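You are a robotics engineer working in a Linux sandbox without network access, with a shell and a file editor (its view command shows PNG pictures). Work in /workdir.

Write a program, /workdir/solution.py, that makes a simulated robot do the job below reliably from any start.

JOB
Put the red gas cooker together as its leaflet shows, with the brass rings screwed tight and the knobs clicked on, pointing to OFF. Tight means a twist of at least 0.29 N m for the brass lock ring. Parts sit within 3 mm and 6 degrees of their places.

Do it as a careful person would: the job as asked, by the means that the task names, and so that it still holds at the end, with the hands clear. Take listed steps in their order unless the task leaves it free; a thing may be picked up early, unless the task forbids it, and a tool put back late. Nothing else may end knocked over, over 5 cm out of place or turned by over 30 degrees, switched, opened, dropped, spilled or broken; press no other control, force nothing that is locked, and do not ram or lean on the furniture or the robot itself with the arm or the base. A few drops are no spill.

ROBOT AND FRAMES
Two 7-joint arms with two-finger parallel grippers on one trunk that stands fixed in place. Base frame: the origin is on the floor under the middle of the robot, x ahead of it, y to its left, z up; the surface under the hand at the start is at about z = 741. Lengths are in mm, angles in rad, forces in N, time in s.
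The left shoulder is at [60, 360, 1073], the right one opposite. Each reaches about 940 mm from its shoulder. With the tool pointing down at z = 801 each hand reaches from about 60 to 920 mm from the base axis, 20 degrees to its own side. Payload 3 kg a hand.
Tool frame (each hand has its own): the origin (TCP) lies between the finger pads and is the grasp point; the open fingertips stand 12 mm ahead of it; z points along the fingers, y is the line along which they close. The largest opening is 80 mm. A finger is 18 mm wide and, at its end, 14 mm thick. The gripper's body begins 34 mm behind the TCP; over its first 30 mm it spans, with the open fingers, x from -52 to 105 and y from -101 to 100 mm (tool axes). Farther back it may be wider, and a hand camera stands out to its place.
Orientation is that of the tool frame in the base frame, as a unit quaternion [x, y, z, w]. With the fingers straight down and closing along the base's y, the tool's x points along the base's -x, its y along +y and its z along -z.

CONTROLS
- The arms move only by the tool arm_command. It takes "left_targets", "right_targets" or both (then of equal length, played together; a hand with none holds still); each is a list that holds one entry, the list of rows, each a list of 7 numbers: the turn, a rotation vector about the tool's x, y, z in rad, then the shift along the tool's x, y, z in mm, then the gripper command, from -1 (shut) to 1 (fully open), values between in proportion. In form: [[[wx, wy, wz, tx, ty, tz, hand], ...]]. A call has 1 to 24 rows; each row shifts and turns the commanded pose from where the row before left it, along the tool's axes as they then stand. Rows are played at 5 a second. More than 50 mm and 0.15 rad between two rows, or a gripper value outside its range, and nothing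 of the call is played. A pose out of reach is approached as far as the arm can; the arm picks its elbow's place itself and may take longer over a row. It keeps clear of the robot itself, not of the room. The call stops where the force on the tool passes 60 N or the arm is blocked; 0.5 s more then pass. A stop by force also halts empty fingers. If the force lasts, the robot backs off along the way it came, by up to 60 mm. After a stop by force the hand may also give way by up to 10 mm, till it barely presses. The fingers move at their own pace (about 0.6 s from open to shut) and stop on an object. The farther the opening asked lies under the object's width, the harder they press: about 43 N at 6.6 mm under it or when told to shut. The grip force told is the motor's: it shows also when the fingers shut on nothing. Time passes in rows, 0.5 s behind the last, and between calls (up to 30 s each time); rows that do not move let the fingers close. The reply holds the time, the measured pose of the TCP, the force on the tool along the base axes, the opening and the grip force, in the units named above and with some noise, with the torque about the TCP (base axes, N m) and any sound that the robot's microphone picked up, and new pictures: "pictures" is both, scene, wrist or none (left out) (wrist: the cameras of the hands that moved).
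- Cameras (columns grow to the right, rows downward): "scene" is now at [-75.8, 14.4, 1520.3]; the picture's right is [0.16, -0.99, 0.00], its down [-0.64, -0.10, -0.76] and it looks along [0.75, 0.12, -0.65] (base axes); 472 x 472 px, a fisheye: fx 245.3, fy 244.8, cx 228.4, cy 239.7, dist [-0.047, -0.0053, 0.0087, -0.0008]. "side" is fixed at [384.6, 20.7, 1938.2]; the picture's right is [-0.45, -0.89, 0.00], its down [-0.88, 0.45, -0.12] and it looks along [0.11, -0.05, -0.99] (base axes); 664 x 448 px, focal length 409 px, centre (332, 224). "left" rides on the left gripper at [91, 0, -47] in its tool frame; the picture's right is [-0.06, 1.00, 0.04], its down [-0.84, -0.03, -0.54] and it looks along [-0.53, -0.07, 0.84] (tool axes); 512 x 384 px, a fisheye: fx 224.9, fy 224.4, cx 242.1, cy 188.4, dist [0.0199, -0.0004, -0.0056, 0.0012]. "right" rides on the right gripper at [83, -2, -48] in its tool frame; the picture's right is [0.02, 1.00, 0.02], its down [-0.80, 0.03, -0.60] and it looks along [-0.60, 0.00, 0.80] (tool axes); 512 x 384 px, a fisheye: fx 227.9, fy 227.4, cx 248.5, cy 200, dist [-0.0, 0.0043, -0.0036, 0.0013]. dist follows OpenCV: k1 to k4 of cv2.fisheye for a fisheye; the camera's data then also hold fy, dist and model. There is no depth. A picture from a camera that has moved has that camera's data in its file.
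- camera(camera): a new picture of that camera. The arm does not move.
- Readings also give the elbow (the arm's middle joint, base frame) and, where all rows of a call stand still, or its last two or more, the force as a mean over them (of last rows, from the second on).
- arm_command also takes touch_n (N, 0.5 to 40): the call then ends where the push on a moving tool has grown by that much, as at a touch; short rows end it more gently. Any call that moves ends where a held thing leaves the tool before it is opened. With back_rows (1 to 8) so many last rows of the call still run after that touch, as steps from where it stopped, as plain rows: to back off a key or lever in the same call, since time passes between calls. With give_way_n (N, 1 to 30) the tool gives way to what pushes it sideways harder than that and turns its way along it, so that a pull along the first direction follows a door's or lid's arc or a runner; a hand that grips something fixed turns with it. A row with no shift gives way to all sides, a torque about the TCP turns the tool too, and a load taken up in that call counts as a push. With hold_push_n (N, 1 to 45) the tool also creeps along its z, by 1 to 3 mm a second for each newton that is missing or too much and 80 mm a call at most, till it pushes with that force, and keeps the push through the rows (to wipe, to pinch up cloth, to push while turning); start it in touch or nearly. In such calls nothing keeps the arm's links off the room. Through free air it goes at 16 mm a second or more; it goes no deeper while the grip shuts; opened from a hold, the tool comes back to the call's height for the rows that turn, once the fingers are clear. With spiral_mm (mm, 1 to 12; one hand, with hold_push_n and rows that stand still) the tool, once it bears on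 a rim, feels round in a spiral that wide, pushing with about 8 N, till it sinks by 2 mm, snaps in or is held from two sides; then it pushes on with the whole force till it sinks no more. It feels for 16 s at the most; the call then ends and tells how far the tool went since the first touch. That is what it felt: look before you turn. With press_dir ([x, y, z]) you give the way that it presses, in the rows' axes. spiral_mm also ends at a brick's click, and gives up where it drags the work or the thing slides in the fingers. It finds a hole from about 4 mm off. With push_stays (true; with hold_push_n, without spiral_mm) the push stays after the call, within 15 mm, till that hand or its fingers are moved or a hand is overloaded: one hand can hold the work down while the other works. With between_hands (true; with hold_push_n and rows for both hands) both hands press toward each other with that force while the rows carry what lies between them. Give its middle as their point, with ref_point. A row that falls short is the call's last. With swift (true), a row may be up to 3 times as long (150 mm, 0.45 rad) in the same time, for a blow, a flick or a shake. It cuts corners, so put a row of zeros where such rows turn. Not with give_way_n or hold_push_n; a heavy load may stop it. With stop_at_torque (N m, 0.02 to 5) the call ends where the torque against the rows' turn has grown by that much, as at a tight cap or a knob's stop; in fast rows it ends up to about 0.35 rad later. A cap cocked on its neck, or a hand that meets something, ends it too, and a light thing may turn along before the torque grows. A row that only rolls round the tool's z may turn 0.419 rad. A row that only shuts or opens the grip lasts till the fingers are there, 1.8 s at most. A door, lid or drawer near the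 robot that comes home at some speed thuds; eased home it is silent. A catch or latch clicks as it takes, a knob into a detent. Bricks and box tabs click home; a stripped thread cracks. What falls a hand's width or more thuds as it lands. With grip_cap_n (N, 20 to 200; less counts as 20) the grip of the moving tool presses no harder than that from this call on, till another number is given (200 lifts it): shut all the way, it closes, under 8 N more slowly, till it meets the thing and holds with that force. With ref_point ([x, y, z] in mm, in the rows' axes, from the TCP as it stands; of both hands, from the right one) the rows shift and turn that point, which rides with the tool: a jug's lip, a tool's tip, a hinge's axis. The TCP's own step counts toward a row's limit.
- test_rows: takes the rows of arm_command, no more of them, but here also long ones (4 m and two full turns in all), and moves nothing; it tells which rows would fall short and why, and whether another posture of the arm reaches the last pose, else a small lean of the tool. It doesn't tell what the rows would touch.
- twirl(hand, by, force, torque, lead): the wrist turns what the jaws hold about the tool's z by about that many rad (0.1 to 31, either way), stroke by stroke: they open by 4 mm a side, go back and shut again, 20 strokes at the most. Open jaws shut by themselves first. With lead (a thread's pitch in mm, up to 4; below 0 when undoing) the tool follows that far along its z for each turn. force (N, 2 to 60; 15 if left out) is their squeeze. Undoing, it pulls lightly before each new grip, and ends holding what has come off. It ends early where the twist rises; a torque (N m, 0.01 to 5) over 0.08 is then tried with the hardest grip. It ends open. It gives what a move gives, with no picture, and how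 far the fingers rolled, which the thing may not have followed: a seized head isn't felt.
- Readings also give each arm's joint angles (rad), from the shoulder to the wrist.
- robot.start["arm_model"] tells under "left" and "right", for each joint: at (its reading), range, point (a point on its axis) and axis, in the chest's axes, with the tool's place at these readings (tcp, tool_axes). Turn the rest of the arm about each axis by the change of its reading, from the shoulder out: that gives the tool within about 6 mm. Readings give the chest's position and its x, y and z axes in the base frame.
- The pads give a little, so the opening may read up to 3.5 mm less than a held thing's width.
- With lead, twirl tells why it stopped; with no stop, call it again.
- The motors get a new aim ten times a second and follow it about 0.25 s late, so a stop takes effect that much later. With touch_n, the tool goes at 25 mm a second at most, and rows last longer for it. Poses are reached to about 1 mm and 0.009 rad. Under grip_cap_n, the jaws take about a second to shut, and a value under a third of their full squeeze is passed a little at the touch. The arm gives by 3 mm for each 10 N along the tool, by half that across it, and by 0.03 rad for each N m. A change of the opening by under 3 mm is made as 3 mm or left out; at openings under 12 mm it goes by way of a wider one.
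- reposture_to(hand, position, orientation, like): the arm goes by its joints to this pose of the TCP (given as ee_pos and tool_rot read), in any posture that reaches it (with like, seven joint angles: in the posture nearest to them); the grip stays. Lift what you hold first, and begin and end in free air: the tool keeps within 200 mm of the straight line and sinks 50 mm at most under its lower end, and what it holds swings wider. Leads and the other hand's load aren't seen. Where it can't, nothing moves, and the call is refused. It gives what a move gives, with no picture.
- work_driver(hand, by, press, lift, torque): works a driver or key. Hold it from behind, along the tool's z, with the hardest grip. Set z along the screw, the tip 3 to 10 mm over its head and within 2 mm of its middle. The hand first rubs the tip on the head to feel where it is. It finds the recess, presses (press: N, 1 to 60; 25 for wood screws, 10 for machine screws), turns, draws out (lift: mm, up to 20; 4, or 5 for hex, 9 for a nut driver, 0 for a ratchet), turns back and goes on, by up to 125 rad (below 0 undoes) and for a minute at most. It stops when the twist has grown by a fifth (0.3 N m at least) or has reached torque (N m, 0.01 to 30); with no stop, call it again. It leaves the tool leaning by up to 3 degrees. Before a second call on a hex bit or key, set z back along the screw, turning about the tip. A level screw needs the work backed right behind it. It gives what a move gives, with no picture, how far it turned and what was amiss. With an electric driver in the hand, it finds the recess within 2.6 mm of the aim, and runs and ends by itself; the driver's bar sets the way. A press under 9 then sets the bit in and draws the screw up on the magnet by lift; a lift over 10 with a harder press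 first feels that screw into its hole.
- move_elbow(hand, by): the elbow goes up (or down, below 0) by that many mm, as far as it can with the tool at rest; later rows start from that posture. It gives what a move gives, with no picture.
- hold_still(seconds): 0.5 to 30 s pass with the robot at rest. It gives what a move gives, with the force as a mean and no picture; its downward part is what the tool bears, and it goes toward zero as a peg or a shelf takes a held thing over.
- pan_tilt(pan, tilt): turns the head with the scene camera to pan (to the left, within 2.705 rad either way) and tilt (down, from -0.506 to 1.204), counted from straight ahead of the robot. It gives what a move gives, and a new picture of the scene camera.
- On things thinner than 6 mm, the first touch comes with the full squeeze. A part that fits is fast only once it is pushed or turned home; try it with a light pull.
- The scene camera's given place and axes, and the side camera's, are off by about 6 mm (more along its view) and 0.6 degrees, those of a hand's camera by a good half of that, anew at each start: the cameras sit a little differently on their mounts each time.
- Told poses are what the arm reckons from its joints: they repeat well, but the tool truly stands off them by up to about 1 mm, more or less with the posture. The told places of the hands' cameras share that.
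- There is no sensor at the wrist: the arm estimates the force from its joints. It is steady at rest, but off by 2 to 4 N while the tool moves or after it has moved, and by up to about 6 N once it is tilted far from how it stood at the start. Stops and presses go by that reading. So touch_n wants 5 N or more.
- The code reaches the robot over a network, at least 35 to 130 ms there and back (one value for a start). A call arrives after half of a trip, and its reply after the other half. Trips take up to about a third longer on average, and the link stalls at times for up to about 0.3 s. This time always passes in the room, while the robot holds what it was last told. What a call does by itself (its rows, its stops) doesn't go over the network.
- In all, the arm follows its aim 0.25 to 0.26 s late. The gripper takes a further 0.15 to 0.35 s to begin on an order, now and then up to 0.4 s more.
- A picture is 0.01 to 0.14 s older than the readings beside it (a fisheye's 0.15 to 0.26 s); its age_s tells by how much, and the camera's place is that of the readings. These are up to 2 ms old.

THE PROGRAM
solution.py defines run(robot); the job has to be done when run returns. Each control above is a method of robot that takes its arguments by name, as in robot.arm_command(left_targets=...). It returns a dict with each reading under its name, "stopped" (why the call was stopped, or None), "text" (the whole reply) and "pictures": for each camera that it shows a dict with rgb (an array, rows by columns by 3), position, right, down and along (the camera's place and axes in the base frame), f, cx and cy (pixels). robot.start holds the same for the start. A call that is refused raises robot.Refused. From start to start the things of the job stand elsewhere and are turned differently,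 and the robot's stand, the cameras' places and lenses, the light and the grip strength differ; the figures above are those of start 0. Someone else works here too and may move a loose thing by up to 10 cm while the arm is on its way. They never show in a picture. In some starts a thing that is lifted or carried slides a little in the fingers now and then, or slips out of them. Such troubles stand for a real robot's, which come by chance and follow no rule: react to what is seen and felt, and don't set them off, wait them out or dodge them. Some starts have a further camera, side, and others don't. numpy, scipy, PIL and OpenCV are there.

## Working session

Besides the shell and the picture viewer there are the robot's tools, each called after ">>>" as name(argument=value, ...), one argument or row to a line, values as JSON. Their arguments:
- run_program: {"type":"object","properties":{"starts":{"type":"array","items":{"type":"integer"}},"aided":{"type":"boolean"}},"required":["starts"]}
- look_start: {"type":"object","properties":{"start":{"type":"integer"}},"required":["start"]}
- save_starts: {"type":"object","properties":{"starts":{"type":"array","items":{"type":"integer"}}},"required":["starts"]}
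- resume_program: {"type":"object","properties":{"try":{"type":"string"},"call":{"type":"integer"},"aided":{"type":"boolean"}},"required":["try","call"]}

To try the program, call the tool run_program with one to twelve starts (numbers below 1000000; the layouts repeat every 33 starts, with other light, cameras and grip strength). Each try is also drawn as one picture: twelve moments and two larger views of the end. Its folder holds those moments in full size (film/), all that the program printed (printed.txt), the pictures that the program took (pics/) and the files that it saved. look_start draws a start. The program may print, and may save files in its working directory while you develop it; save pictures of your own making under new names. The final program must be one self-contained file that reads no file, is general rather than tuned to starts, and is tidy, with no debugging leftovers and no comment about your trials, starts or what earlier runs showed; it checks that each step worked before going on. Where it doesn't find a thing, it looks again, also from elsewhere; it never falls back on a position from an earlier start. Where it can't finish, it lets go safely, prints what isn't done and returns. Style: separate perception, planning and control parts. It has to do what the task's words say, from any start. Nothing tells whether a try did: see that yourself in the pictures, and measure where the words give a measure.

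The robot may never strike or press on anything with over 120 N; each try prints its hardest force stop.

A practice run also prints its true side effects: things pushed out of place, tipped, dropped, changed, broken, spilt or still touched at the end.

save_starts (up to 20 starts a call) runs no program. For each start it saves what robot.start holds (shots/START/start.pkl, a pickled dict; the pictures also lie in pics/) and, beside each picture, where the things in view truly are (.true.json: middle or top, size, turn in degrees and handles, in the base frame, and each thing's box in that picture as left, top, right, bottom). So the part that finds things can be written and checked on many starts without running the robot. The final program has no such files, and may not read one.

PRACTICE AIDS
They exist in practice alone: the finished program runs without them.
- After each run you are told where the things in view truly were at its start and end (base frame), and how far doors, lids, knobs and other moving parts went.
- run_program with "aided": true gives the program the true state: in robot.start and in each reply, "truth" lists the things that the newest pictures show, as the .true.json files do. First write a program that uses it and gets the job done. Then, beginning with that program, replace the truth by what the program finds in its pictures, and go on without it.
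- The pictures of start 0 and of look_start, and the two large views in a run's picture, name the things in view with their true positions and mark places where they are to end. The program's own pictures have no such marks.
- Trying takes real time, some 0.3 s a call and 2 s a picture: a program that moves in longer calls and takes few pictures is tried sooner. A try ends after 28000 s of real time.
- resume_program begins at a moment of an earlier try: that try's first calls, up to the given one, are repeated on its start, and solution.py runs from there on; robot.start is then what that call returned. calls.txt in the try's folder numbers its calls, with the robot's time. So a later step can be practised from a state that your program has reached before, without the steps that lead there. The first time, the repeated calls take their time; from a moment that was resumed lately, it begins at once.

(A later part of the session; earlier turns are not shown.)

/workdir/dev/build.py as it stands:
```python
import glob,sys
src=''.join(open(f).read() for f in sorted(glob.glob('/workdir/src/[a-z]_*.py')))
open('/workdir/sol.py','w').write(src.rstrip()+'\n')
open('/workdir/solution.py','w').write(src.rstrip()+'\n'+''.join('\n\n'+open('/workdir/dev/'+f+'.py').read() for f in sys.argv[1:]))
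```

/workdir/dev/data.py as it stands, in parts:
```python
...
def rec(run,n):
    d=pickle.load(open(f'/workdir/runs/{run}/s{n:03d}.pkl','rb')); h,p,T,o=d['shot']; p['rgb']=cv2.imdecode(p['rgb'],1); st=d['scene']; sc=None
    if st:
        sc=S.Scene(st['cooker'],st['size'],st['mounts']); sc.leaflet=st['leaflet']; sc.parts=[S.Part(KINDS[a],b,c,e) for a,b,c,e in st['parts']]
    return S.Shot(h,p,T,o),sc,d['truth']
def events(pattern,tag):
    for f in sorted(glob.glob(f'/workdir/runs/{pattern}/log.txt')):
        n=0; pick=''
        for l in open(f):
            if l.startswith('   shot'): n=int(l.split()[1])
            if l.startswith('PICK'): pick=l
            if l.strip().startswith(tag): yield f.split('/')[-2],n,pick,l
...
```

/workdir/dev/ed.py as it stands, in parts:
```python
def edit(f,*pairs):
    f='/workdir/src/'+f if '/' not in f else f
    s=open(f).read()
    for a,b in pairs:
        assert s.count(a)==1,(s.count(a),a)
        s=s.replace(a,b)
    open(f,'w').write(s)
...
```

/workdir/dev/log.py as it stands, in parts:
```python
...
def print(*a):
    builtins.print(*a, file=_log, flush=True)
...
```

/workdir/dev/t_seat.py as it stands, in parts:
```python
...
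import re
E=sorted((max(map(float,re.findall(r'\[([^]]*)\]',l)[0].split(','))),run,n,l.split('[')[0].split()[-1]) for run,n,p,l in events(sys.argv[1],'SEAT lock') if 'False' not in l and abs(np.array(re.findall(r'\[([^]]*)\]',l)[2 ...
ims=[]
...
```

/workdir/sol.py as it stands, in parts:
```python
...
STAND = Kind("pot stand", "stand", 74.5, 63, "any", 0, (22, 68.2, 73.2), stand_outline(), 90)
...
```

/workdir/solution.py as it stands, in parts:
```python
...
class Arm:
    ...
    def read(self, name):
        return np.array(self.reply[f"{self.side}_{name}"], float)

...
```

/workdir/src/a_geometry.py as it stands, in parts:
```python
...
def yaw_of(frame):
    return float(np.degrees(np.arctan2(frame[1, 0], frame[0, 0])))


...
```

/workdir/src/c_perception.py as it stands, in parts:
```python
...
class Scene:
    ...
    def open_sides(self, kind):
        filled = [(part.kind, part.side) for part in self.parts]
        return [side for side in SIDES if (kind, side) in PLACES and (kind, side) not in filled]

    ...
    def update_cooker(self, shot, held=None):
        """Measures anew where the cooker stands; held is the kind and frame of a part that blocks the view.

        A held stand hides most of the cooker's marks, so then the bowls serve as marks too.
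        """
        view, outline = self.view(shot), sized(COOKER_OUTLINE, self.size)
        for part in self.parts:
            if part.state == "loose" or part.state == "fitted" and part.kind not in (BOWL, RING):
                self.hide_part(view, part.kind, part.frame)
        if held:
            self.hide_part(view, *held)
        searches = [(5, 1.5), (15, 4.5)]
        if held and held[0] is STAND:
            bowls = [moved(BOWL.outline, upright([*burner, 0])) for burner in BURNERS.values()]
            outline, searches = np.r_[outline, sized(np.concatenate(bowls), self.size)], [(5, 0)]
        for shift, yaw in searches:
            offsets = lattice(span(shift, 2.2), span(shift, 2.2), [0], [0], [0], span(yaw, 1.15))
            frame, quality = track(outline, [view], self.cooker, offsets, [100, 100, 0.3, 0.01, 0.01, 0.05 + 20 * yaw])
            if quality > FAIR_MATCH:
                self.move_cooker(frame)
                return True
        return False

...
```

>>> run_program(
  starts=[123,124,125,126,127,128,129,130,131,132,133,134],
  aided=true,
)

```text
start 123: the program ran to its end; ended at 1061 s after 606 calls; force stops 0; side effects: none; picture: runs/033_start123/film.png
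truly, at the start (base frame, mm): gas cooker middle [823.0, -127.0, 788.0], turned -85.0 degrees; drip bowl middle [644.0, 174.0, 753.0], turned 109.0 degrees; large flame spreader middle [657.0, -278.0, 757.0], turned 121.0 degrees; large burner cover middle [599.0, -159.0, 752.0], turned 111.0 degrees; round pot stand middle [807.0, 228.0, 777.0], turned -92.0 degrees; drip bowl middle [649.0, -424.0, 753.0], turned 145.0 degrees; small flame spreader middle [472.0, 149.0, 757.0], turned 156.0 degrees; small burner cover middle [620.0, -87.0, 752.0], turned -21.0 degrees; round pot stand middle [932.0, -437.0, 777.0], turned 11.0 degrees; brass lock ring middle [641.0, -21.0, 753.0], turned -101.0 degrees; cooker knob middle [523.0, -77.0, 759.0], turned 77.0 degrees; brass lock ring middle [518.0, -198.0, 753.0], turned 25.0 degrees; cooker knob middle [472.0, 52.0, 759.0], turned 96.0 degrees; brass dome middle [656.0, 324.0, 754.0], turned 76.0 degrees; wooden crank grip middle [574.0, 396.0, 765.0], turned 90.0 degrees; thumb nut middle [671.0, 374.0, 753.0], turned 129.0 degrees
truly, at the end (base frame, mm): gas cooker middle [824.0, -127.0, 788.0], turned -87.0 degrees; drip bowl middle [848.0, -203.0, 807.0], turned 50.0 degrees; large flame spreader middle [838.0, -28.0, 832.0], turned 165.0 degrees; large burner cover middle [837.0, -28.0, 844.0], turned -88.0 degrees; round pot stand middle [837.0, -29.0, 831.0], turned -86.0 degrees; drip bowl middle [837.0, -29.0, 807.0], turned -60.0 degrees; small flame spreader middle [848.0, -203.0, 832.0], turned 69.0 degrees; small burner cover middle [848.0, -202.0, 844.0], turned 122.0 degrees; round pot stand middle [848.0, -203.0, 831.0], turned 4.0 degrees; brass lock ring middle [848.0, -204.0, 810.0],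 turned -175.0 degrees; cooker knob middle [749.0, -83.0, 817.0], turned -87.0 degrees; brass lock ring middle [837.0, -29.0, 810.0], turned 172.0 degrees; cooker knob middle [753.0, -161.0, 817.0], turned -87.0 degrees; wooden crank grip middle [574.0, 396.0, 765.0], turned 90.0 degrees; nylon spacer middle [634.0, 469.0, 755.0], turned -107.0 degrees; thumb nut middle [671.0, 374.0, 753.0], turned 129.0 degrees
TROUBLE a part slipped out of the right hand
TROUBLE the cooker is not where it was
TROUBLE looks disturbed large burner cover left
The cooker is put together.

start 124: the program ran to its end; ended at 975 s after 540 calls; force stops 0; side effects: none; picture: runs/033_start124/film.png
truly, at the start (base frame, mm): gas cooker middle [811.0, -148.0, 790.0], turned -96.0 degrees; drip bowl middle [582.0, 183.0, 756.0], turned 179.0 degrees; large flame spreader middle [568.0, -230.0, 760.0], turned -158.0 degrees; large burner cover middle [617.0, -34.0, 755.0], turned -129.0 degrees; round pot stand middle [779.0, 133.0, 779.0], turned -95.0 degrees; drip bowl middle [610.0, -412.0, 756.0], turned 110.0 degrees; small flame spreader middle [461.0, -117.0, 760.0], turned 106.0 degrees; small burner cover middle [439.0, -347.0, 755.0], turned -173.0 degrees; round pot stand middle [921.0, -474.0, 779.0], turned -101.0 degrees; brass lock ring middle [648.0, -135.0, 756.0], turned 80.0 degrees; cooker knob middle [664.0, 63.0, 762.0], turned 64.0 degrees; brass lock ring middle [676.0, -190.0, 756.0], turned 40.0 degrees; cooker knob middle [532.0, 55.0, 762.0], turned -128.0 degrees; brass dome middle [660.0, 308.0, 757.0], turned 126.0 degrees; wooden crank grip middle [566.0, 413.0, 768.0], turned 64.0 degrees; nylon spacer middle [635.0,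 396.0, 758.0], turned -87.0 degrees
truly, at the end (base frame, mm): gas cooker middle [811.0, -147.0, 790.0], turned -95.0 degrees; drip bowl middle [838.0, -55.0, 808.0], turned 62.0 degrees; large flame spreader middle [839.0, -55.0, 832.0], turned 6.0 degrees; large burner cover middle [839.0, -55.0, 843.0], turned 56.0 degrees; round pot stand middle [837.0, -55.0, 831.0], turned -96.0 degrees; drip bowl middle [822.0, -224.0, 808.0], turned -106.0 degrees; small flame spreader middle [823.0, -223.0, 832.0], turned -117.0 degrees; small burner cover middle [824.0, -223.0, 843.0], turned -18.0 degrees; round pot stand middle [822.0, -224.0, 831.0], turned -95.0 degrees; brass lock ring middle [822.0, -224.0, 811.0], turned -124.0 degrees; cooker knob middle [739.0, -169.0, 817.0], turned -96.0 degrees; brass lock ring middle [838.0, -55.0, 811.0], turned -144.0 degrees; cooker knob middle [746.0, -94.0, 817.0], turned -95.0 degrees; wooden crank grip middle [566.0, 413.0, 768.0], turned 64.0 degrees; nylon spacer middle [635.0, 396.0, 758.0], turned -87.0 degrees; brass dome middle [660.0, 308.0, 757.0], turned 126.0 degrees
TROUBLE the fingers missed the small flame spreader
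The cooker is put together.

start 125: the program ran to its end; ended at 1038 s after 514 calls; force stops 0; side effects: none; picture: runs/033_start125/film.png
truly, at the start (base frame, mm): gas cooker middle [724.0, 84.0, 791.0], turned -91.0 degrees; drip bowl middle [487.0, 396.0, 754.0], turned 118.0 degrees; large flame spreader middle [398.0, -2.0, 758.0], turned -19.0 degrees; large burner cover middle [567.0, 102.0, 753.0], turned 93.0 degrees; round pot stand middle [706.0, 377.0, 779.0], turned -95.0 degrees; drip bowl middle [578.0, -235.0, 754.0], turned 93.0 degrees; small flame spreader middle [353.0, 171.0, 758.0], turned -160.0 degrees; small burner cover middle [480.0, 189.0, 753.0], turned 17.0 degrees; round pot stand middle [807.0, -244.0, 779.0], turned 43.0 degrees; brass lock ring middle [407.0, -116.0, 754.0], turned -38.0 degrees; cooker knob middle [564.0, 28.0, 760.0], turned 7.0 degrees; brass lock ring middle [402.0, 76.0, 754.0], turned -45.0 degrees; cooker knob middle [512.0, 35.0, 760.0], turned -23.0 degrees; brass dome middle [597.0, 509.0, 755.0], turned 142.0 degrees; thumb nut middle [582.0, 567.0, 753.0], turned 86.0 degrees
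truly, at the end (base frame, mm): gas cooker middle [725.0, 84.0, 791.0], turned -91.0 degrees; drip bowl middle [744.0, 2.0, 811.0], turned -3.0 degrees; large flame spreader middle [747.0, 185.0, 837.0], turned -5.0 degrees; large burner cover middle [747.0, 185.0, 849.0], turned 99.0 degrees; round pot stand middle [747.0, 186.0, 836.0], turned -90.0 degrees; drip bowl middle [747.0, 187.0, 811.0], turned -177.0 degrees; small flame spreader middle [744.0, 0.0, 837.0], turned 60.0 degrees; small burner cover middle [744.0, -1.0, 849.0], turned -134.0 degrees; round pot stand middle [743.0, 1.0, 836.0], turned 89.0 degrees; brass lock ring middle [744.0, 1.0, 814.0], turned 177.0 degrees; cooker knob middle [648.0, 54.0, 821.0], turned -91.0 degrees; brass lock ring middle [747.0, 186.0, 814.0], turned 137.0 degrees; cooker knob middle [649.0, 136.0, 821.0], turned -91.0 degrees; wooden crank grip middle [475.0, 635.0, 765.0], turned 72.0 degrees; brass dome middle [597.0, 509.0, 755.0], turned 142.0 degrees; thumb nut middle [582.0, 567.0, 753.0], turned 86.0 degrees
TROUBLE the pot stand is not where it was
TROUBLE the cooker is not where it was
The cooker is put together.

start 126: the program ran to its end; ended at 1583 s after 880 calls; force stops 0; side effects: none; picture: runs/033_start126/film.png
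truly, at the start (base frame, mm): gas cooker middle [724.0, -180.0, 774.0], turned -96.0 degrees; drip bowl middle [510.0, 195.0, 738.0], turned -159.0 degrees; large flame spreader middle [669.0, 85.0, 742.0], turned 79.0 degrees; large burner cover middle [613.0, -486.0, 737.0], turned 128.0 degrees; round pot stand middle [783.0, 149.0, 763.0], turned -81.0 degrees; drip bowl middle [442.0, -433.0, 738.0], turned -134.0 degrees; small flame spreader middle [530.0, -276.0, 742.0], turned 48.0 degrees; small burner cover middle [514.0, 55.0, 737.0], turned -153.0 degrees; round pot stand middle [788.0, -502.0, 763.0], turned -23.0 degrees; brass lock ring middle [509.0, -146.0, 738.0], turned 81.0 degrees; cooker knob middle [546.0, -80.0, 744.0], turned 108.0 degrees; brass lock ring middle [379.0, -130.0, 738.0], turned -118.0 degrees; cooker knob middle [399.0, -223.0, 744.0], turned -46.0 degrees; brass dome middle [656.0, 281.0, 739.0], turned 87.0 degrees
truly, at the end (base frame, mm): gas cooker middle [725.0, -179.0, 774.0], turned -96.0 degrees; drip bowl middle [757.0, -80.0, 795.0], turned 72.0 degrees; large flame spreader middle [757.0, -81.0, 821.0], turned 82.0 degrees; large burner cover middle [757.0, -80.0, 832.0], turned -168.0 degrees; round pot stand middle [756.0, -81.0, 820.0], turned -97.0 degrees; drip bowl middle [736.0, -262.0, 795.0], turned 99.0 degrees; small flame spreader middle [737.0, -262.0, 821.0], turned 22.0 degrees; small burner cover middle [738.0, -262.0, 832.0], turned -160.0 degrees; round pot stand middle [737.0, -263.0, 820.0], turned -7.0 degrees; brass lock ring middle [736.0, -263.0, 798.0], turned -49.0 degrees; cooker knob middle [647.0, -201.0, 805.0], turned -96.0 degrees; brass lock ring middle [757.0, -80.0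, 798.0], turned -53.0 degrees; cooker knob middle [656.0, -120.0, 805.0], turned -96.0 degrees; wooden crank grip middle [575.0, 429.0, 750.0], turned 51.0 degrees; nylon spacer middle [627.0, 409.0, 740.0], turned -55.0 degrees; spice catcher middle [632.0, 663.0, 749.0], turned -95.0 degrees
was
TROUBLE the cooker is not where it was
TROUBLE the cooker is not where it was
TROUBLE the cooker is not where it was
TROUBLE the cooker is not where it was
TROUBLE the cooker is not where it was
TROUBLE the cooker is not where it was
TROUBLE the cooker is not where it was
TROUBLE the cooker is not where it was
TROUBLE the cooker is not where it was
TROUBLE the cooker is not where it was
TROUBLE the cooker is not where it was
TROUBLE the cooker is not where it was
Not done: pot stand (right)

start 127: the program ran to its end; ended at 970 s after 539 calls; force stops 0; side effects: none; picture: runs/033_start127/film.png
truly, at the start (base frame, mm): gas cooker middle [766.0, -64.0, 789.0], turned -99.0 degrees; drip bowl middle [688.0, 285.0, 752.0], turned -74.0 degrees; large flame spreader middle [433.0, -240.0, 756.0], turned -83.0 degrees; large burner cover middle [596.0, 33.0, 751.0], turned 148.0 degrees; round pot stand middle [879.0, 245.0, 777.0], turned -87.0 degrees; drip bowl middle [550.0, -370.0, 752.0], turned 172.0 degrees; small flame spreader middle [519.0, 170.0, 756.0], turned 79.0 degrees; small burner cover middle [578.0, -57.0, 751.0], turned 10.0 degrees; round pot stand middle [785.0, -380.0, 777.0], turned -65.0 degrees; brass lock ring middle [624.0, 138.0, 752.0], turned 118.0 degrees; cooker knob middle [487.0, -91.0, 758.0], turned -140.0 degrees; brass lock ring middle [526.0, 256.0, 752.0], turned -13.0 degrees; cooker knob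 middle [549.0, -209.0, 758.0], turned 0.0 degrees; wooden crank grip middle [573.0, 494.0, 764.0], turned 108.0 degrees; brass dome middle [669.0, 499.0, 753.0], turned 66.0 degrees; thumb nut middle [738.0, 496.0, 752.0], turned 76.0 degrees
truly, at the end (base frame, mm): gas cooker middle [766.0, -65.0, 789.0], turned -99.0 degrees; drip bowl middle [802.0, 35.0, 810.0], turned -33.0 degrees; large flame spreader middle [804.0, 36.0, 837.0], turned 75.0 degrees; large burner cover middle [804.0, 35.0, 849.0], turned 148.0 degrees; round pot stand middle [802.0, 36.0, 836.0], turned -99.0 degrees; drip bowl middle [774.0, -150.0, 810.0], turned -46.0 degrees; small flame spreader middle [773.0, -151.0, 837.0], turned 39.0 degrees; small burner cover middle [773.0, -151.0, 849.0], turned 0.0 degrees; round pot stand middle [773.0, -151.0, 836.0], turned -9.0 degrees; brass lock ring middle [773.0, -151.0, 813.0], turned -80.0 degrees; cooker knob middle [684.0, -84.0, 820.0], turned -99.0 degrees; brass lock ring middle [803.0, 35.0, 813.0], turned 10.0 degrees; cooker knob middle [697.0, -1.0, 820.0], turned -99.0 degrees; wooden crank grip middle [573.0, 494.0, 764.0], turned 108.0 degrees; brass dome middle [669.0, 499.0, 753.0], turned 66.0 degrees; nylon spacer middle [694.0, 566.0, 754.0], turned -130.0 degrees
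TROUBLE a part slipped out of the right hand
The cooker is put together.

start 128: the program ran to its end; ended at 1003 s after 557 calls; force stops 0; side effects: none; picture: runs/033_start128/film.png
truly, at the start (base frame, mm): gas cooker middle [818.0, -93.0, 776.0], turned -88.0 degrees; drip bowl middle [542.0, 228.0, 739.0], turned -37.0 degrees; large flame spreader middle [643.0, 89.0, 743.0], turned 148.0 degrees; large burner cover middle [652.0, -197.0, 738.0], turned 169.0 degrees; round pot stand middle [768.0, 249.0, 764.0], turned -69.0 degrees; drip bowl middle [597.0, -435.0, 739.0], turned 49.0 degrees; small flame spreader middle [646.0, -99.0, 743.0], turned 89.0 degrees; small burner cover middle [447.0, -228.0, 738.0], turned 81.0 degrees; round pot stand middle [786.0, -409.0, 764.0], turned -100.0 degrees; brass lock ring middle [456.0, -18.0, 739.0], turned -45.0 degrees; cooker knob middle [636.0, -274.0, 746.0], turned -142.0 degrees; brass lock ring middle [575.0, 13.0, 739.0], turned -20.0 degrees; cooker knob middle [539.0, -125.0, 746.0], turned -95.0 degrees; brass dome middle [641.0, 381.0, 740.0], turned 49.0 degrees; wooden crank grip middle [563.0, 424.0, 751.0], turned 74.0 degrees; thumb nut middle [690.0, 398.0, 739.0], turned 49.0 degrees
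truly, at the end (base frame, mm): gas cooker middle [818.0, -93.0, 776.0], turned -88.0 degrees; drip bowl middle [834.0, 11.0, 797.0], turned 173.0 degrees; large flame spreader middle [835.0, 11.0, 823.0], turned 120.0 degrees; large burner cover middle [836.0, 11.0, 835.0], turned -178.0 degrees; round pot stand middle [833.0, 11.0, 822.0], turned -88.0 degrees; drip bowl middle [843.0, -175.0, 797.0], turned 180.0 degrees; small flame spreader middle [842.0, -175.0, 823.0], turned 102.0 degrees; small burner cover middle [843.0, -175.0, 835.0], turned -137.0 degrees; round pot stand middle [842.0, -175.0, 822.0], turned 2.0 degrees; brass lock ring middle [834.0, 11.0, 800.0], turned 39.0 degrees; cooker knob middle [739.0, -45.0, 807.0], turned -87.0 degrees; brass lock ring middle [842.0, -175.0, 800.0], turned -122.0 degrees; cooker knob middle [742.0, -128.0, 807.0], turned -87.0 degrees; wooden crank grip middle [563.0, 424.0, 751.0], turned 74.0 degrees; nylon spacer middle [614.0, 493.0, 741.0], turned -119.0 degrees; brass dome middle [641.0, 381.0, 740.0], turned 49.0 degrees
The cooker is put together.

start 129: the program ran to its end; ended at 931 s after 468 calls; force stops 0; side effects: none; picture: runs/033_start129/film.png
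truly, at the start (base frame, mm): gas cooker middle [762.0, 3.0, 777.0], turned -89.0 degrees; drip bowl middle [527.0, 237.0, 739.0], turned 139.0 degrees; large flame spreader middle [615.0, -194.0, 744.0], turned -14.0 degrees; large burner cover middle [606.0, 40.0, 738.0], turned 98.0 degrees; round pot stand middle [812.0, 320.0, 765.0], turned 178.0 degrees; drip bowl middle [658.0, -340.0, 739.0], turned 23.0 degrees; small flame spreader middle [408.0, -138.0, 744.0], turned -168.0 degrees; small burner cover middle [559.0, -62.0, 738.0], turned -51.0 degrees; round pot stand middle [819.0, -298.0, 765.0], turned -81.0 degrees; brass lock ring middle [469.0, 81.0, 739.0], turned -79.0 degrees; cooker knob middle [644.0, 254.0, 746.0], turned 78.0 degrees; brass lock ring middle [661.0, 313.0, 739.0], turned 139.0 degrees; cooker knob middle [526.0, -174.0, 746.0], turned 163.0 degrees; thumb nut middle [673.0, 419.0, 739.0], turned 126.0 degrees; brass dome middle [594.0, 453.0, 740.0], turned 134.0 degrees
truly, at the end (base frame, mm): gas cooker middle [761.0, 2.0, 777.0], turned -89.0 degrees; drip bowl middle [785.0, -83.0, 798.0], turned 19.0 degrees; large flame spreader middle [780.0, 108.0, 825.0], turned -13.0 degrees; large burner cover middle [781.0, 108.0, 837.0], turned 79.0 degrees; round pot stand middle [781.0, 107.0, 824.0], turned -179.0 degrees; drip bowl middle [781.0, 108.0, 798.0], turned 65.0 degrees; small flame spreader middle [785.0, -83.0, 825.0], turned -66.0 degrees; small burner cover middle [785.0, -83.0, 837.0], turned 111.0 degrees; round pot stand middle [785.0, -83.0, 824.0], turned -89.0 degrees; brass lock ring middle [784.0, -82.0, 801.0], turned 163.0 degrees; cooker knob middle [682.0, 53.0, 808.0], turned -89.0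 degrees; brass lock ring middle [780.0, 108.0, 801.0], turned -150.0 degrees; cooker knob middle [684.0, -32.0, 808.0], turned -89.0 degrees; wooden crank grip middle [526.0, 560.0, 751.0], turned 39.0 degrees; brass dome middle [594.0, 453.0, 740.0], turned 134.0 degrees; nylon spacer middle [579.0, 571.0, 741.0], turned -48.0 degrees
TROUBLE the cooker is not where it was
The cooker is put together.

start 130: the program ran to its end; ended at 917 s after 474 calls; force stops 0; side effects: none; picture: runs/033_start130/film.png
truly, at the start (base frame, mm): gas cooker middle [761.0, 19.0, 787.0], turned -89.0 degrees; drip bowl middle [563.0, 408.0, 751.0], turned 63.0 degrees; large flame spreader middle [705.0, 357.0, 755.0], turned 77.0 degrees; large burner cover middle [386.0, 34.0, 750.0], turned 72.0 degrees; round pot stand middle [869.0, 351.0, 775.0], turned -6.0 degrees; drip bowl middle [586.0, -283.0, 751.0], turned 179.0 degrees; small flame spreader middle [569.0, 247.0, 755.0], turned 107.0 degrees; small burner cover middle [599.0, 23.0, 750.0], turned -140.0 degrees; round pot stand middle [857.0, -292.0, 775.0], turned 112.0 degrees; brass lock ring middle [706.0, -263.0, 751.0], turned 163.0 degrees; cooker knob middle [602.0, 116.0, 757.0], turned 5.0 degrees; brass lock ring middle [561.0, -93.0, 751.0], turned 133.0 degrees; cooker knob middle [543.0, 128.0, 757.0], turned 113.0 degrees; wooden crank grip middle [520.0, 568.0, 766.0], turned 80.0 degrees; brass dome middle [596.0, 554.0, 753.0], turned 58.0 degrees; thumb nut middle [688.0, 509.0, 752.0], turned 119.0 degrees
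truly, at the end (base frame, mm): gas cooker middle [761.0, 19.0, 787.0], turned -89.0 degrees; drip bowl middle [782.0, -59.0, 806.0], turned -127.0 degrees; large flame spreader middle [779.0, 119.0, 832.0], turned 78.0 degrees; large burner cover middle [780.0, 119.0, 843.0], turned -57.0 degrees; round pot stand middle [778.0, 119.0, 831.0], turned 1.0 degrees; drip bowl middle [778.0, 118.0, 806.0], turned -22.0 degrees; small flame spreader middle [781.0, -61.0, 832.0], turned -92.0 degrees; small burner cover middle [782.0, -60.0, 843.0], turned -135.0 degrees; round pot stand middle [782.0, -60.0, 831.0], turned -179.0 degrees; brass lock ring middle [781.0, -60.0, 809.0], turned -134.0 degrees; cooker knob middle [688.0, -12.0, 816.0], turned -89.0 degrees; brass lock ring middle [779.0, 118.0, 809.0], turned -141.0 degrees; cooker knob middle [687.0, 68.0, 816.0], turned -90.0 degrees; wooden crank grip middle [520.0, 568.0, 766.0], turned 80.0 degrees; thumb nut middle [688.0, 509.0, 752.0], turned 119.0 degrees; thumb nut middle [693.0, 589.0, 752.0], turned 81.0 degrees
TROUBLE the fingers missed the lock ring
TROUBLE a part slipped out of the right hand
The cooker is put together.

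start 131: the program ran to its end; ended at 863 s after 469 calls; force stops 0; side effects: none; picture: runs/033_start131/film.png
truly, at the start (base frame, mm): gas cooker middle [772.0, -157.0, 778.0], turned -96.0 degrees; drip bowl middle [620.0, 198.0, 739.0], turned 171.0 degrees; large flame spreader middle [576.0, -244.0, 744.0], turned 98.0 degrees; large burner cover middle [737.0, -415.0, 738.0], turned -74.0 degrees; round pot stand middle [843.0, 156.0, 765.0], turned -107.0 degrees; drip bowl middle [572.0, -479.0, 739.0], turned 62.0 degrees; small flame spreader middle [598.0, 47.0, 744.0], turned 33.0 degrees; small burner cover middle [561.0, -97.0, 738.0], turned 19.0 degrees; round pot stand middle [880.0, -513.0, 765.0], turned 0.0 degrees; brass lock ring middle [495.0, 169.0, 739.0], turned -169.0 degrees; cooker knob middle [641.0, -19.0, 746.0], turned 95.0 degrees; brass lock ring middle [479.0, -337.0, 739.0], turned 128.0 degrees; cooker knob middle [468.0, -193.0, 746.0], turned 164.0 degrees; brass dome middle [654.0, 310.0, 740.0], turned 122.0 degrees; thumb nut middle [744.0, 374.0, 739.0], turned 57.0 degrees; wooden crank grip middle [596.0, 405.0, 751.0], turned 125.0 degrees
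truly, at the end (base frame, mm): gas cooker middle [772.0, -157.0, 778.0], turned -96.0 degrees; drip bowl middle [784.0, -244.0, 799.0], turned -173.0 degrees; large flame spreader middle [804.0, -54.0, 826.0], turned 131.0 degrees; large burner cover middle [804.0, -54.0, 838.0], turned 180.0 degrees; round pot stand middle [804.0, -55.0, 825.0], turned -96.0 degrees; drip bowl middle [804.0, -54.0, 799.0], turned -111.0 degrees; small flame spreader middle [784.0, -243.0, 826.0], turned 17.0 degrees; small burner cover middle [784.0, -242.0, 838.0], turned 174.0 degrees; round pot stand middle [785.0, -244.0, 825.0], turned -6.0 degrees; brass lock ring middle [804.0, -55.0, 802.0], turned -49.0 degrees; cooker knob middle [700.0, -97.0, 809.0], turned -96.0 degrees; brass lock ring middle [784.0, -244.0, 802.0], turned 22.0 degrees; cooker knob middle [691.0, -181.0, 809.0], turned -96.0 degrees; wooden crank grip middle [596.0, 405.0, 751.0], turned 125.0 degrees; nylon spacer middle [659.0, 445.0, 741.0], turned -60.0 degrees; thumb nut middle [692.0, 402.0, 739.0], turned 27.0 degrees
TROUBLE the pot stand is not where it was
The cooker is put together.

start 132: the program ran to its end; ended at 974 s after 494 calls; force stops 0; side effects: none; picture: runs/033_start132/film.png
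truly, at the start (base frame, mm): gas cooker middle [741.0, -49.0, 781.0], turned -100.0 degrees; drip bowl middle [525.0, 286.0, 748.0], turned -138.0 degrees; large flame spreader middle [552.0, -171.0, 752.0], turned 102.0 degrees; large burner cover middle [384.0, -74.0, 747.0], turned 27.0 degrees; round pot stand middle [805.0, 246.0, 770.0], turned -98.0 degrees; drip bowl middle [638.0, -359.0, 748.0], turned 87.0 degrees; small flame spreader middle [555.0, -18.0, 752.0], turned 165.0 degrees; small burner cover middle [517.0, -256.0, 747.0], turned 27.0 degrees; round pot stand middle [832.0, -362.0, 770.0], turned -103.0 degrees; brass lock ring middle [406.0, 78.0, 748.0], turned -29.0 degrees; cooker knob middle [604.0, -29.0, 754.0], turned -37.0 degrees; brass lock ring middle [525.0, 96.0, 748.0], turned 166.0 degrees; cooker knob middle [350.0, -145.0, 754.0], turned 87.0 degrees; thumb nut middle [693.0, 404.0, 748.0], turned 106.0 degrees; wooden crank grip middle [616.0, 481.0, 761.0], turned 77.0 degrees; brass dome middle [665.0, 457.0, 750.0], turned 119.0 degrees
truly, at the end (base frame, mm): gas cooker middle [740.0, -50.0, 781.0], turned -99.0 degrees; drip bowl middle [747.0, -126.0, 800.0], turned 54.0 degrees; large flame spreader middle [774.0, 39.0, 823.0], turned 153.0 degrees; large burner cover middle [774.0, 39.0, 834.0], turned 168.0 degrees; round pot stand middle [773.0, 39.0, 823.0], turned -100.0 degrees; drip bowl middle [773.0, 39.0, 800.0], turned -132.0 degrees; small flame spreader middle [747.0, -127.0, 823.0], turned 176.0 degrees; small burner cover middle [747.0, -127.0, 834.0], turned 169.0 degrees; round pot stand middle [746.0, -126.0, 823.0], turned -99.0 degrees; brass lock ring middle [774.0, 39.0, 803.0],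 turned -131.0 degrees; cooker knob middle [680.0, 7.0, 809.0], turned -99.0 degrees; brass lock ring middle [746.0, -126.0, 803.0], turned -155.0 degrees; cooker knob middle [668.0, -66.0, 809.0], turned -100.0 degrees; wooden crank grip middle [616.0, 481.0, 761.0], turned 77.0 degrees; nylon spacer middle [641.0, 552.0, 750.0], turned -134.0 degrees; brass dome middle [665.0, 457.0, 750.0], turned 119.0 degrees
TROUBLE the fingers missed the lock ring
TROUBLE the cooker is not where it was
The cooker is put together.

start 133: the program ran to its end; ended at 856 s after 451 calls; force stops 0; side effects: none; picture: runs/033_start133/film.png
truly, at the start (base frame, mm): gas cooker middle [746.0, -155.0, 780.0], turned -92.0 degrees; drip bowl middle [539.0, 165.0, 746.0], turned -96.0 degrees; large flame spreader middle [506.0, -247.0, 750.0], turned 121.0 degrees; large burner cover middle [414.0, -239.0, 745.0], turned -169.0 degrees; round pot stand middle [781.0, 113.0, 769.0], turned -110.0 degrees; drip bowl middle [629.0, -507.0, 746.0], turned -6.0 degrees; small flame spreader middle [650.0, 100.0, 750.0], turned -116.0 degrees; small burner cover middle [526.0, -14.0, 745.0], turned 51.0 degrees; round pot stand middle [902.0, -546.0, 769.0], turned 168.0 degrees; brass lock ring middle [582.0, -396.0, 746.0], turned 85.0 degrees; cooker knob middle [357.0, -175.0, 752.0], turned 157.0 degrees; brass lock ring middle [608.0, -16.0, 746.0], turned -91.0 degrees; cooker knob middle [422.0, -310.0, 752.0], turned 174.0 degrees
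truly, at the end (base frame, mm): gas cooker middle [746.0, -156.0, 780.0], turned -92.0 degrees; drip bowl middle [768.0, -62.0, 799.0], turned -107.0 degrees; large flame spreader middle [768.0, -62.0, 823.0], turned -91.0 degrees; large burner cover middle [768.0, -62.0, 834.0], turned -61.0 degrees; round pot stand middle [767.0, -62.0, 822.0], turned -92.0 degrees; drip bowl middle [761.0, -232.0, 799.0], turned 133.0 degrees; small flame spreader middle [762.0, -232.0, 823.0], turned -98.0 degrees; small burner cover middle [762.0, -232.0, 834.0], turned -165.0 degrees; round pot stand middle [761.0, -232.0, 822.0], turned 178.0 degrees; brass lock ring middle [762.0, -232.0, 802.0], turned 109.0 degrees; cooker knob middle [677.0, -106.0, 808.0], turned -92.0 degrees; brass lock ring middle [768.0, -62.0, 802.0], turned -77.0 degrees; cooker knob middle [675.0, -182.0, 808.0], turned -91.0 degrees; wooden crank grip middle [607.0, 387.0, 761.0], turned 41.0 degrees; nylon spacer middle [646.0, 345.0, 750.0], turned -137.0 degrees; brass dome middle [611.0, 290.0, 749.0], turned 56.0 degrees
TROUBLE the cooker is not where it was
The cooker is put together.

start 134: the program ran to its end; ended at 906 s after 452 calls; force stops 0; side effects: none; picture: runs/033_start134/film.png
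truly, at the start (base frame, mm): gas cooker middle [779.0, -14.0, 782.0], turned -90.0 degrees; drip bowl middle [539.0, 236.0, 746.0], turned 119.0 degrees; large flame spreader middle [538.0, -119.0, 751.0], turned 77.0 degrees; large burner cover middle [613.0, 74.0, 745.0], turned 73.0 degrees; round pot stand middle [805.0, 328.0, 771.0], turned -87.0 degrees; drip bowl middle [558.0, -332.0, 746.0], turned 87.0 degrees; small flame spreader middle [557.0, 126.0, 751.0], turned -116.0 degrees; small burner cover middle [450.0, -17.0, 745.0], turned -108.0 degrees; round pot stand middle [873.0, -315.0, 771.0], turned 64.0 degrees; brass lock ring middle [480.0, -184.0, 746.0], turned 67.0 degrees; cooker knob middle [616.0, -169.0, 753.0], turned 95.0 degrees; brass lock ring middle [637.0, -50.0, 746.0], turned -153.0 degrees; cooker knob middle [666.0, 205.0, 753.0], turned 83.0 degrees
truly, at the end (base frame, mm): gas cooker middle [780.0, -13.0, 782.0], turned -90.0 degrees; drip bowl middle [799.0, -92.0, 802.0], turned 87.0 degrees; large flame spreader middle [801.0, 87.0, 828.0], turned 106.0 degrees; large burner cover middle [801.0, 87.0, 839.0], turned 53.0 degrees; round pot stand middle [799.0, 88.0, 827.0], turned 180.0 degrees; drip bowl middle [800.0, 87.0, 802.0], turned -115.0 degrees; small flame spreader middle [799.0, -93.0, 828.0], turned 94.0 degrees; small burner cover middle [798.0, -93.0, 839.0], turned 42.0 degrees; round pot stand middle [799.0, -93.0, 827.0], turned 90.0 degrees; brass lock ring middle [799.0, -93.0, 805.0], turned 26.0 degrees; cooker knob middle [706.0, -43.0, 812.0], turned -90.0 degrees; brass lock ring middle [800.0, 87.0, 805.0], turned 36.0 degrees; cooker knob middle [706.0, 37.0, 812.0], turned -90.0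 degrees; wooden crank grip middle [602.0, 486.0, 760.0], turned 46.0 degrees; brass dome middle [657.0, 427.0, 748.0], turned 114.0 degrees; thumb nut middle [745.0, 428.0, 747.0], turned 100.0 degrees
The cooker is put together.
```

```bash
cd /workdir/dev && for s in 123 125 126 129 132 133; do echo "== $s"; grep -n -B6 -m1 "TROUBLE the cooker" ../runs/033_start$s/log.txt | cut -c1-120 | grep -v " to \["; grep "^PICK\|TROUBLE" ../runs/033_start$s/log.txt | grep -B2 -m1 "the cooker" | cut -c1-40; done; cat t_ck.py; grep "COOKER" ../runs/033_start126/log.txt | tail -12
```

```text
== 123
637-   shot 75
639-   shot 76
640-  COOKER False [0.43, 0.45] [-0.0 -0.0 0.0 -0.0 0.0 0.0]
641:TROUBLE the cooker is not where it was
PICK pot stand right [903.8 -478.3 809.7
PICK pot stand left [769.8 194.2 809.6 1
TROUBLE the cooker is not where it was
== 125
557-   shot 79
559-   shot 80
560-  COOKER False [0.44, 0.43] [-0.0 0.0 0.0 -0.0 0.0 0.0]
561:TROUBLE the cooker is not where it was
TROUBLE the pot stand is not where it wa
PICK pot stand left [727.0 469.4 813.4 2
TROUBLE the cooker is not where it was
== 126
530-   shot 78
532-   shot 79
533-  COOKER False [0.3, 0.3] [-0.0 0.0 0.0 0.0 0.0 -0.0]
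534:TROUBLE the cooker is not where it was
PICK pot stand left [831.5 87.8 796.9 14
PICK pot stand right [738.7 -523.3 795.4
TROUBLE the cooker is not where it was
== 129
494-   shot 66
496-   shot 67
497-  COOKER False [0.43, 0.29] [-0.0 -0.0 0.0 -0.0 0.0 -0.0]
498:TROUBLE the cooker is not where it was
PICK pot stand right [786.8 -341.5 799.1
PICK pot stand left [774.2 359.0 799.1 2
TROUBLE the cooker is not where it was
== 132
529-   shot 76
531-   shot 77
532-  COOKER False [0.43, 0.43] [0.0 0.0 -0.0 0.0 0.0 0.0]
533:TROUBLE the cooker is not where it was
PICK pot stand right [791.1 -387.2 802.2
PICK pot stand left [775.9 283.8 802.2 3
TROUBLE the cooker is not where it was
== 133
491-   shot 68
493-   shot 69
494-  COOKER False [0.4, 0.39] [-0.0 0.0 0.0 -0.0 -0.0 0.0]
495:TROUBLE the cooker is not where it was
PICK pot stand right [875.3 -506.9 802.0
PICK pot stand left [760.3 156.5 801.2 2
TROUBLE the cooker is not where it was
import sys,re; sys.path.insert(0,'/workdir/dev')
from data import *
import importlib.util
sp=importlib.util.spec_from_file_location('O','/tmp/sol_old.py'); O=importlib.util.module_from_spec(sp); sys.modules['O']=O; sp.loader.exec_module(O)
import types
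old=types.FunctionType(O.Scene.update_cooker.__code__,S.__dict__,'x',O.Scene.update_cooker.__defaults__)
R=[]
Q=[];_t=S.track
def tr(*a):
    o=_t(*a); Q.append(o[1]); return o
S.track=tr
for pat in sys.argv[1:]:
    for run,k,pick,l in events(pat,'HELD'):
        if 'stand' not in pick: continue
        row=[]
        for fn in (old,S.Scene.update_cooker):
            shot,sc,T=rec(run,k); st=[p for p in sc.parts if p.state=='held'][0]
            t=true_of(T,'pot stand',shot.tool[:3,3])
            F=S.upright([*t['centre'][:2],t['foot_top_z'][0]],t['yaw']+45)
            F,q=S.track(sc.outline(S.STAND),[sc.view(shot)],F,S.lattice([-1,0,1],[-1,0,1],[0],[0],[0],[-1,0,1]),[2,2,2,2,2,2])
            c0=sc.cooker; ok=fn(sc,shot,(S.STAND,F))
            side=min(S.SIDES,key=lambda s:np.linalg.norm(sc.seat(S.STAND,s)[:2,3]-F[:2,3]))
            c1=sc.seat(S.STAND,side); sc.cooker=c0; d=np.linalg.inv(sc.seat(S.STAND,side))@c1
            row+=[ok,np.hypot(*d[:2,3]),S.yaw_of(d)]
        row.append(Q[-1]); R.append(row)
        if not(row[0] and row[3]) or max(row[1],row[4])>2 or row[-1]<0.52: print(run,k,round(q,2),np.round(row,2))
R=np.array(R,float); print(len(R),R.mean(0).round(2),R.std(0).round(2))
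  COOKER True [0.62] [-0.3 0.4 0.0 -0.0 0.0 -0.1]
  COOKER False [0.3, 0.31] [0.0 0.0 0.0 -0.0 0.0 -0.0]
  COOKER True [0.46] [-0.2 -0.3 0.0 -0.0 -0.0 -0.2]
  COOKER False [0.34, 0.34] [0.0 0.0 0.0 -0.0 0.0 0.0]
  COOKER True [0.47] [0.3 0.3 -0.0 0.0 0.0 0.2]
  COOKER False [0.37, 0.38] [0.0 0.0 0.0 -0.0 -0.0 0.0]
  COOKER True [0.6] [0.1 -0.2 0.0 -0.0 0.0 0.1]
  COOKER False [0.33, 0.34] [-0.0 0.0 0.0 -0.0 0.0 0.0]
  COOKER True [0.49] [0.4 0.3 0.0 -0.0 -0.0 0.1]
  COOKER False [0.38, 0.38] [0.0 0.0 -0.0 -0.0 -0.0 0.0]
  COOKER True [0.46] [-0.7 -0.5 0.0 -0.0 -0.0 -0.0]
  COOKER False [0.11, 0.39] [0.0 -0.0 0.0 0.0 0.0 0.0]
```

```bash
cd /workdir/dev && cat > /tmp/e5.py <<'E'
import sys; sys.path.insert(0,'/workdir/dev')
from ed import *
edit('c_perception.py',
('''        A held stand hides most of the cooker's marks, so then the bowls serve as marks too.
''','''        A held stand, or two fitted ones, hide most of the cooker's marks; then the bowls serve as marks too.
'''),
('''        if held and held[0] is STAND:
''','''        if held and held[0] is STAND or not self.open_sides(STAND):
'''))
E
python /tmp/e5.py; cd ..; python dev/build.py log; cd dev; cat > t_ck2.py <<'E'
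from data import *
Q=[];_t=S.track
def tr(*a):
    o=_t(*a); Q.append(o[1]); return o
S.track=tr
R={}
for run,n,pick,l in events(sys.argv[1],'SEAT'):
    sh,sc,T=rec(run,n); k=sum(p.state=='fitted' for p in sc.parts)
    if k<9: continue
    c0=sc.cooker; ok=sc.update_cooker(sh); d=np.linalg.inv(c0)@sc.cooker
    R.setdefault(k,[]).append([Q[-1],np.hypot(*d[:2,3]),abs(S.yaw_of(d))])
for k,v in R.items(): print(k,len(v),[np.percentile(c,[0,5,50,95,100]).round(2) for c in np.array(v).T])
E
python t_ck2.py '03[03]*'; python - <<'E'
from data import *
import re
R={}
for run,n,pick,l in events('0[23][0379]*','COOKER'):
    q=eval(l[l.index('['):l.index(']')+1]); R.setdefault(pick[5:pick.index('[')].split()[-2] if pick else '',[]).append(q[-1])
for k,v in R.items(): print(k,len(v),np.percentile(v,[0,1,5,50]).round(2))
R={}
for run,n,pick,l in events('0[23][0379]*','SEAT'):
    m=re.findall(r'\[([^]]*)\]',l); q=eval('['+m[0]+']')
    if 'False' in l: continue
    x=np.array(m[1].split(),float); R.setdefault(l[:l.index('[')].split()[-2],[]).append([max(q),np.hypot(*x[:2]),abs(x[2]),np.hypot(*x[3:5]),abs(x[5])])
for k,v in R.items(): v=np.array(v); print(k,len(v),np.percentile(v[:,0],[0,5,50]).round(2),[np.percentile(c,[50,95,100]).round(1) for c in v.T[1:]])
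E
```

```text
9 23 [array([0.68, 0.69, 0.76, 0.87, 0.87]), array([0.12, 0.18, 0.54, 1.9 , 3.51]), array([0.  , 0.01, 0.08, 0.35, 0.37])]
10 23 [array([0.62, 0.64, 0.75, 0.82, 0.84]), array([0.13, 0.19, 0.57, 1.68, 2.5 ]), array([0.  , 0.02, 0.14, 0.37, 0.39])]
11 23 [array([0.56, 0.56, 0.68, 0.75, 0.77]), array([0.13, 0.27, 1.01, 1.7 , 2.03]), array([0.01, 0.02, 0.1 , 0.27, 0.75])]
12 23 [array([0.72, 0.73, 0.82, 0.91, 0.92]), array([0.13, 0.18, 0.83, 1.49, 1.82]), array([0.01, 0.01, 0.02, 0.07, 0.07])]
bowl 234 [0.69 0.7  0.71 0.84]
ring 325 [0.14 0.15 0.21 0.74]
spreader 230 [0.56 0.58 0.63 0.76]
cover 222 [0.06 0.56 0.62 0.77]
knob 201 [0.61 0.61 0.63 0.72]
stand 311 [0.22 0.24 0.3  0.59]
bowl 96 [0.76 0.82 0.86] [array([0.8, 1.2, 1.4]), array([0.6, 1.2, 1.6]), array([0.4, 0.9, 1.4]), array([0., 0., 0.])]
ring 98 [0.39 0.48 0.63] [array([ 0.4,  0.8, 13.6]), array([ 0.4,  1.6, 15.3]), array([ 1. ,  2.2, 24.1]), array([0., 0., 0.])]
spreader 95 [0.46 0.68 0.77] [array([ 0.7,  1.5, 10. ]), array([ 0.8,  1.6, 14.6]), array([ 0.8,  1.7, 20.7]), array([0., 0., 0.])]
cover 119 [0.57 0.65 0.8 ] [array([0.9, 2.6, 4.6]), array([0.3, 2.5, 5.3]), array([ 0.8, 15.7, 16.8]), array([0., 0., 0.])]
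knob 92 [0.78 0.8  0.83] [array([0.4, 0.8, 1. ]), array([0.6, 1.4, 1.6]), array([1.5, 2.1, 2.3]), array([0.5, 1.2, 2.3])]
stand 91 [0.61 0.63 0.66] [array([0.6, 1.4, 3. ]), array([0.9, 1.7, 1.9]), array([0.4, 0.7, 0.9]), array([0.2, 0.8, 1.2])]
```

```bash
cd /workdir && python dev/build.py && cat src/a_geometry.py && python - <<'E'
import ast,collections,re
src=open('/workdir/solution.py').read(); t=ast.parse(src)
loads=collections.Counter(); defs=[]
for n in ast.walk(t):
    if isinstance(n,ast.Name) and isinstance(n.ctx,ast.Load): loads[n.id]+=1
    if isinstance(n,ast.Attribute) and isinstance(n.ctx,ast.Load): loads[n.attr]+=1
    if isinstance(n,(ast.FunctionDef,ast.ClassDef)): defs.append(n.name)
    if isinstance(n,ast.Attribute) and isinstance(n.ctx,ast.Store): defs.append(n.attr)
    if isinstance(n,(ast.Import,ast.ImportFrom)): defs+=[(a.asname or a.name) for a in n.names]
    if isinstance(n,ast.Name) and isinstance(n.ctx,ast.Store): defs.append(n.id)
print('unused',{d for d in defs if not loads[d]})
for f in ast.walk(t):
    if isinstance(f,ast.FunctionDef):
        L={n.id for n in ast.walk(f) if isinstance(n,ast.Name) and isinstance(n.ctx,ast.Load)}
        St={n.id for n in ast.walk(f) if isinstance(n,ast.Name) and isinstance(n.ctx,ast.Store)}|{a.arg for a in f.args.args}
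        u=St-L-{'_','self','cls'}
        if u: print(f.name,u)
print(max(map(len,src.splitlines())),len(src.splitlines()),re.findall(r'.*(?:open\(|truth|pickle).*',src), len(re.findall(r'\n{4,}',src)))
E
```

```text
"""Puts the two-ring gas cooker together.

The file has five parts: geometry, the shapes of the kit and of the hand, perception, planning and control.
Lengths are in mm and angles in degrees. A frame is a 4 x 4 matrix. A pose of a tool is six numbers: the
place of its TCP, the azimuth of the side on which its camera stands, its lean and its roll.
"""
import copy
import itertools
from collections import Counter, defaultdict
from contextlib import contextmanager, suppress
from dataclasses import dataclass, field

import cv2
import numpy as np
from scipy.ndimage import maximum_filter1d
from scipy.spatial.transform import Rotation

# ======================================================================================================
# Geometry
# ======================================================================================================

UP = np.array([0.0, 0.0, 1.0])
SIDES = {"left": 1, "right": -1}


def unit(v):
    return v / np.maximum(np.linalg.norm(v, axis=-1, keepdims=True), 1e-9)


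def wrap(angle, period=360):
    return (angle + period / 2) % period - period / 2


def outside(values, low, high):
    """How far values lie outside a range."""
    return np.abs(values - np.clip(values, low, high))


def span(limit, step):
    """Evenly spaced values from -limit to limit."""
    return np.linspace(-limit, limit, 2 * int(np.ceil(limit / step)) + 1)


def lattice(*values):
    """All combinations of the values, one to a row."""
    return np.stack(np.meshgrid(*values, indexing="ij"), -1).reshape(-1, len(values)).astype(float)


def motion(x):
    """The frames for shifts x[..., :3] and rotation vectors x[..., 3:6]."""
    x = np.asarray(x, float)
    frames = np.zeros(x.shape[:-1] + (4, 4))
    turns = Rotation.from_rotvec(x[..., 3:6].reshape(-1, 3), degrees=True)
    frames[..., :3, :3] = turns.as_matrix().reshape(x.shape[:-1] + (3, 3))
    frames[..., :3, 3] = x[..., :3]
    frames[..., 3, 3] = 1
    return frames


def upright(place, yaw=0.0):
    return motion([*place, 0, 0, yaw])


def turned(frame, yaws):
    """The frame, turned about its own z by each of the angles."""
    return frame @ motion(np.outer(yaws, [0, 0, 0, 0, 0, 1]))


def apply(frames, points):
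    return np.asarray(points, float) @ np.swapaxes(frames[..., :3, :3], -1, -2) + frames[..., None, :3, 3]


def yaw_of(frame):
    return float(np.degrees(np.arctan2(frame[1, 0], frame[0, 0])))


def tilt_of(frames):
    return np.degrees(np.arccos(np.clip(frames[..., 2, 2], -1, 1)))


def pose(place, azimuth, lean=0.0, roll=0.0):
    return np.array([*place, azimuth, lean, roll], float)


def shifted(tool, shift):
    return tool + np.concatenate([shift, np.zeros_like(shift)], -1)


def tool_frame(tools):
    tools = np.asarray(tools)
    angles = (tools[..., 3:] * [1, -1, 1] + [0, 0, 180]).reshape(-1, 3)
    turns = Rotation.from_euler("ZYX", angles, degrees=True).as_rotvec(degrees=True)
    return motion(np.concatenate([tools[..., :3], turns.reshape(tools.shape[:-1] + (3,))], -1))


def tool_pose(frames, near_azimuth):
    """The poses of tool frames, with the azimuth wound to lie nearest to the given one."""
    yaw, pitch, roll = Rotation.from_matrix(frames[..., :3, :3] * [1, -1, -1]).as_euler("ZYX", degrees=True).T
    angles = np.stack([near_azimuth + wrap(yaw - near_azimuth), -pitch, roll], -1)
    return np.concatenate([frames[..., :3, 3], angles], -1)


def between(way, step, turn):
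    """The poses of a way, filled in so that neighbours are at most step mm and turn degrees apart."""
    poses = [way[0]]
    for goal in way[1:]:
        change = np.abs(goal - poses[-1])
        count = max(1, np.linalg.norm(change[:3]) / step, np.hypot(change[3] + change[5], change[4]) / turn)
        poses += list(np.linspace(poses[-1], goal, int(np.ceil(count - 1e-6)) + 1)[1:])
    return np.array(poses)


unused {'__init__', '_', 'run'}
120 2034 [] 0
```

```bash
cd /workdir && python dev/build.py && grep -c "pickle\|_wrap" solution.py; md5sum solution.py; cp solution.py dev/solution_v1.py
```

```text
0
16eb65ebe20fdef3bcfb724258ae6dda  solution.py
```

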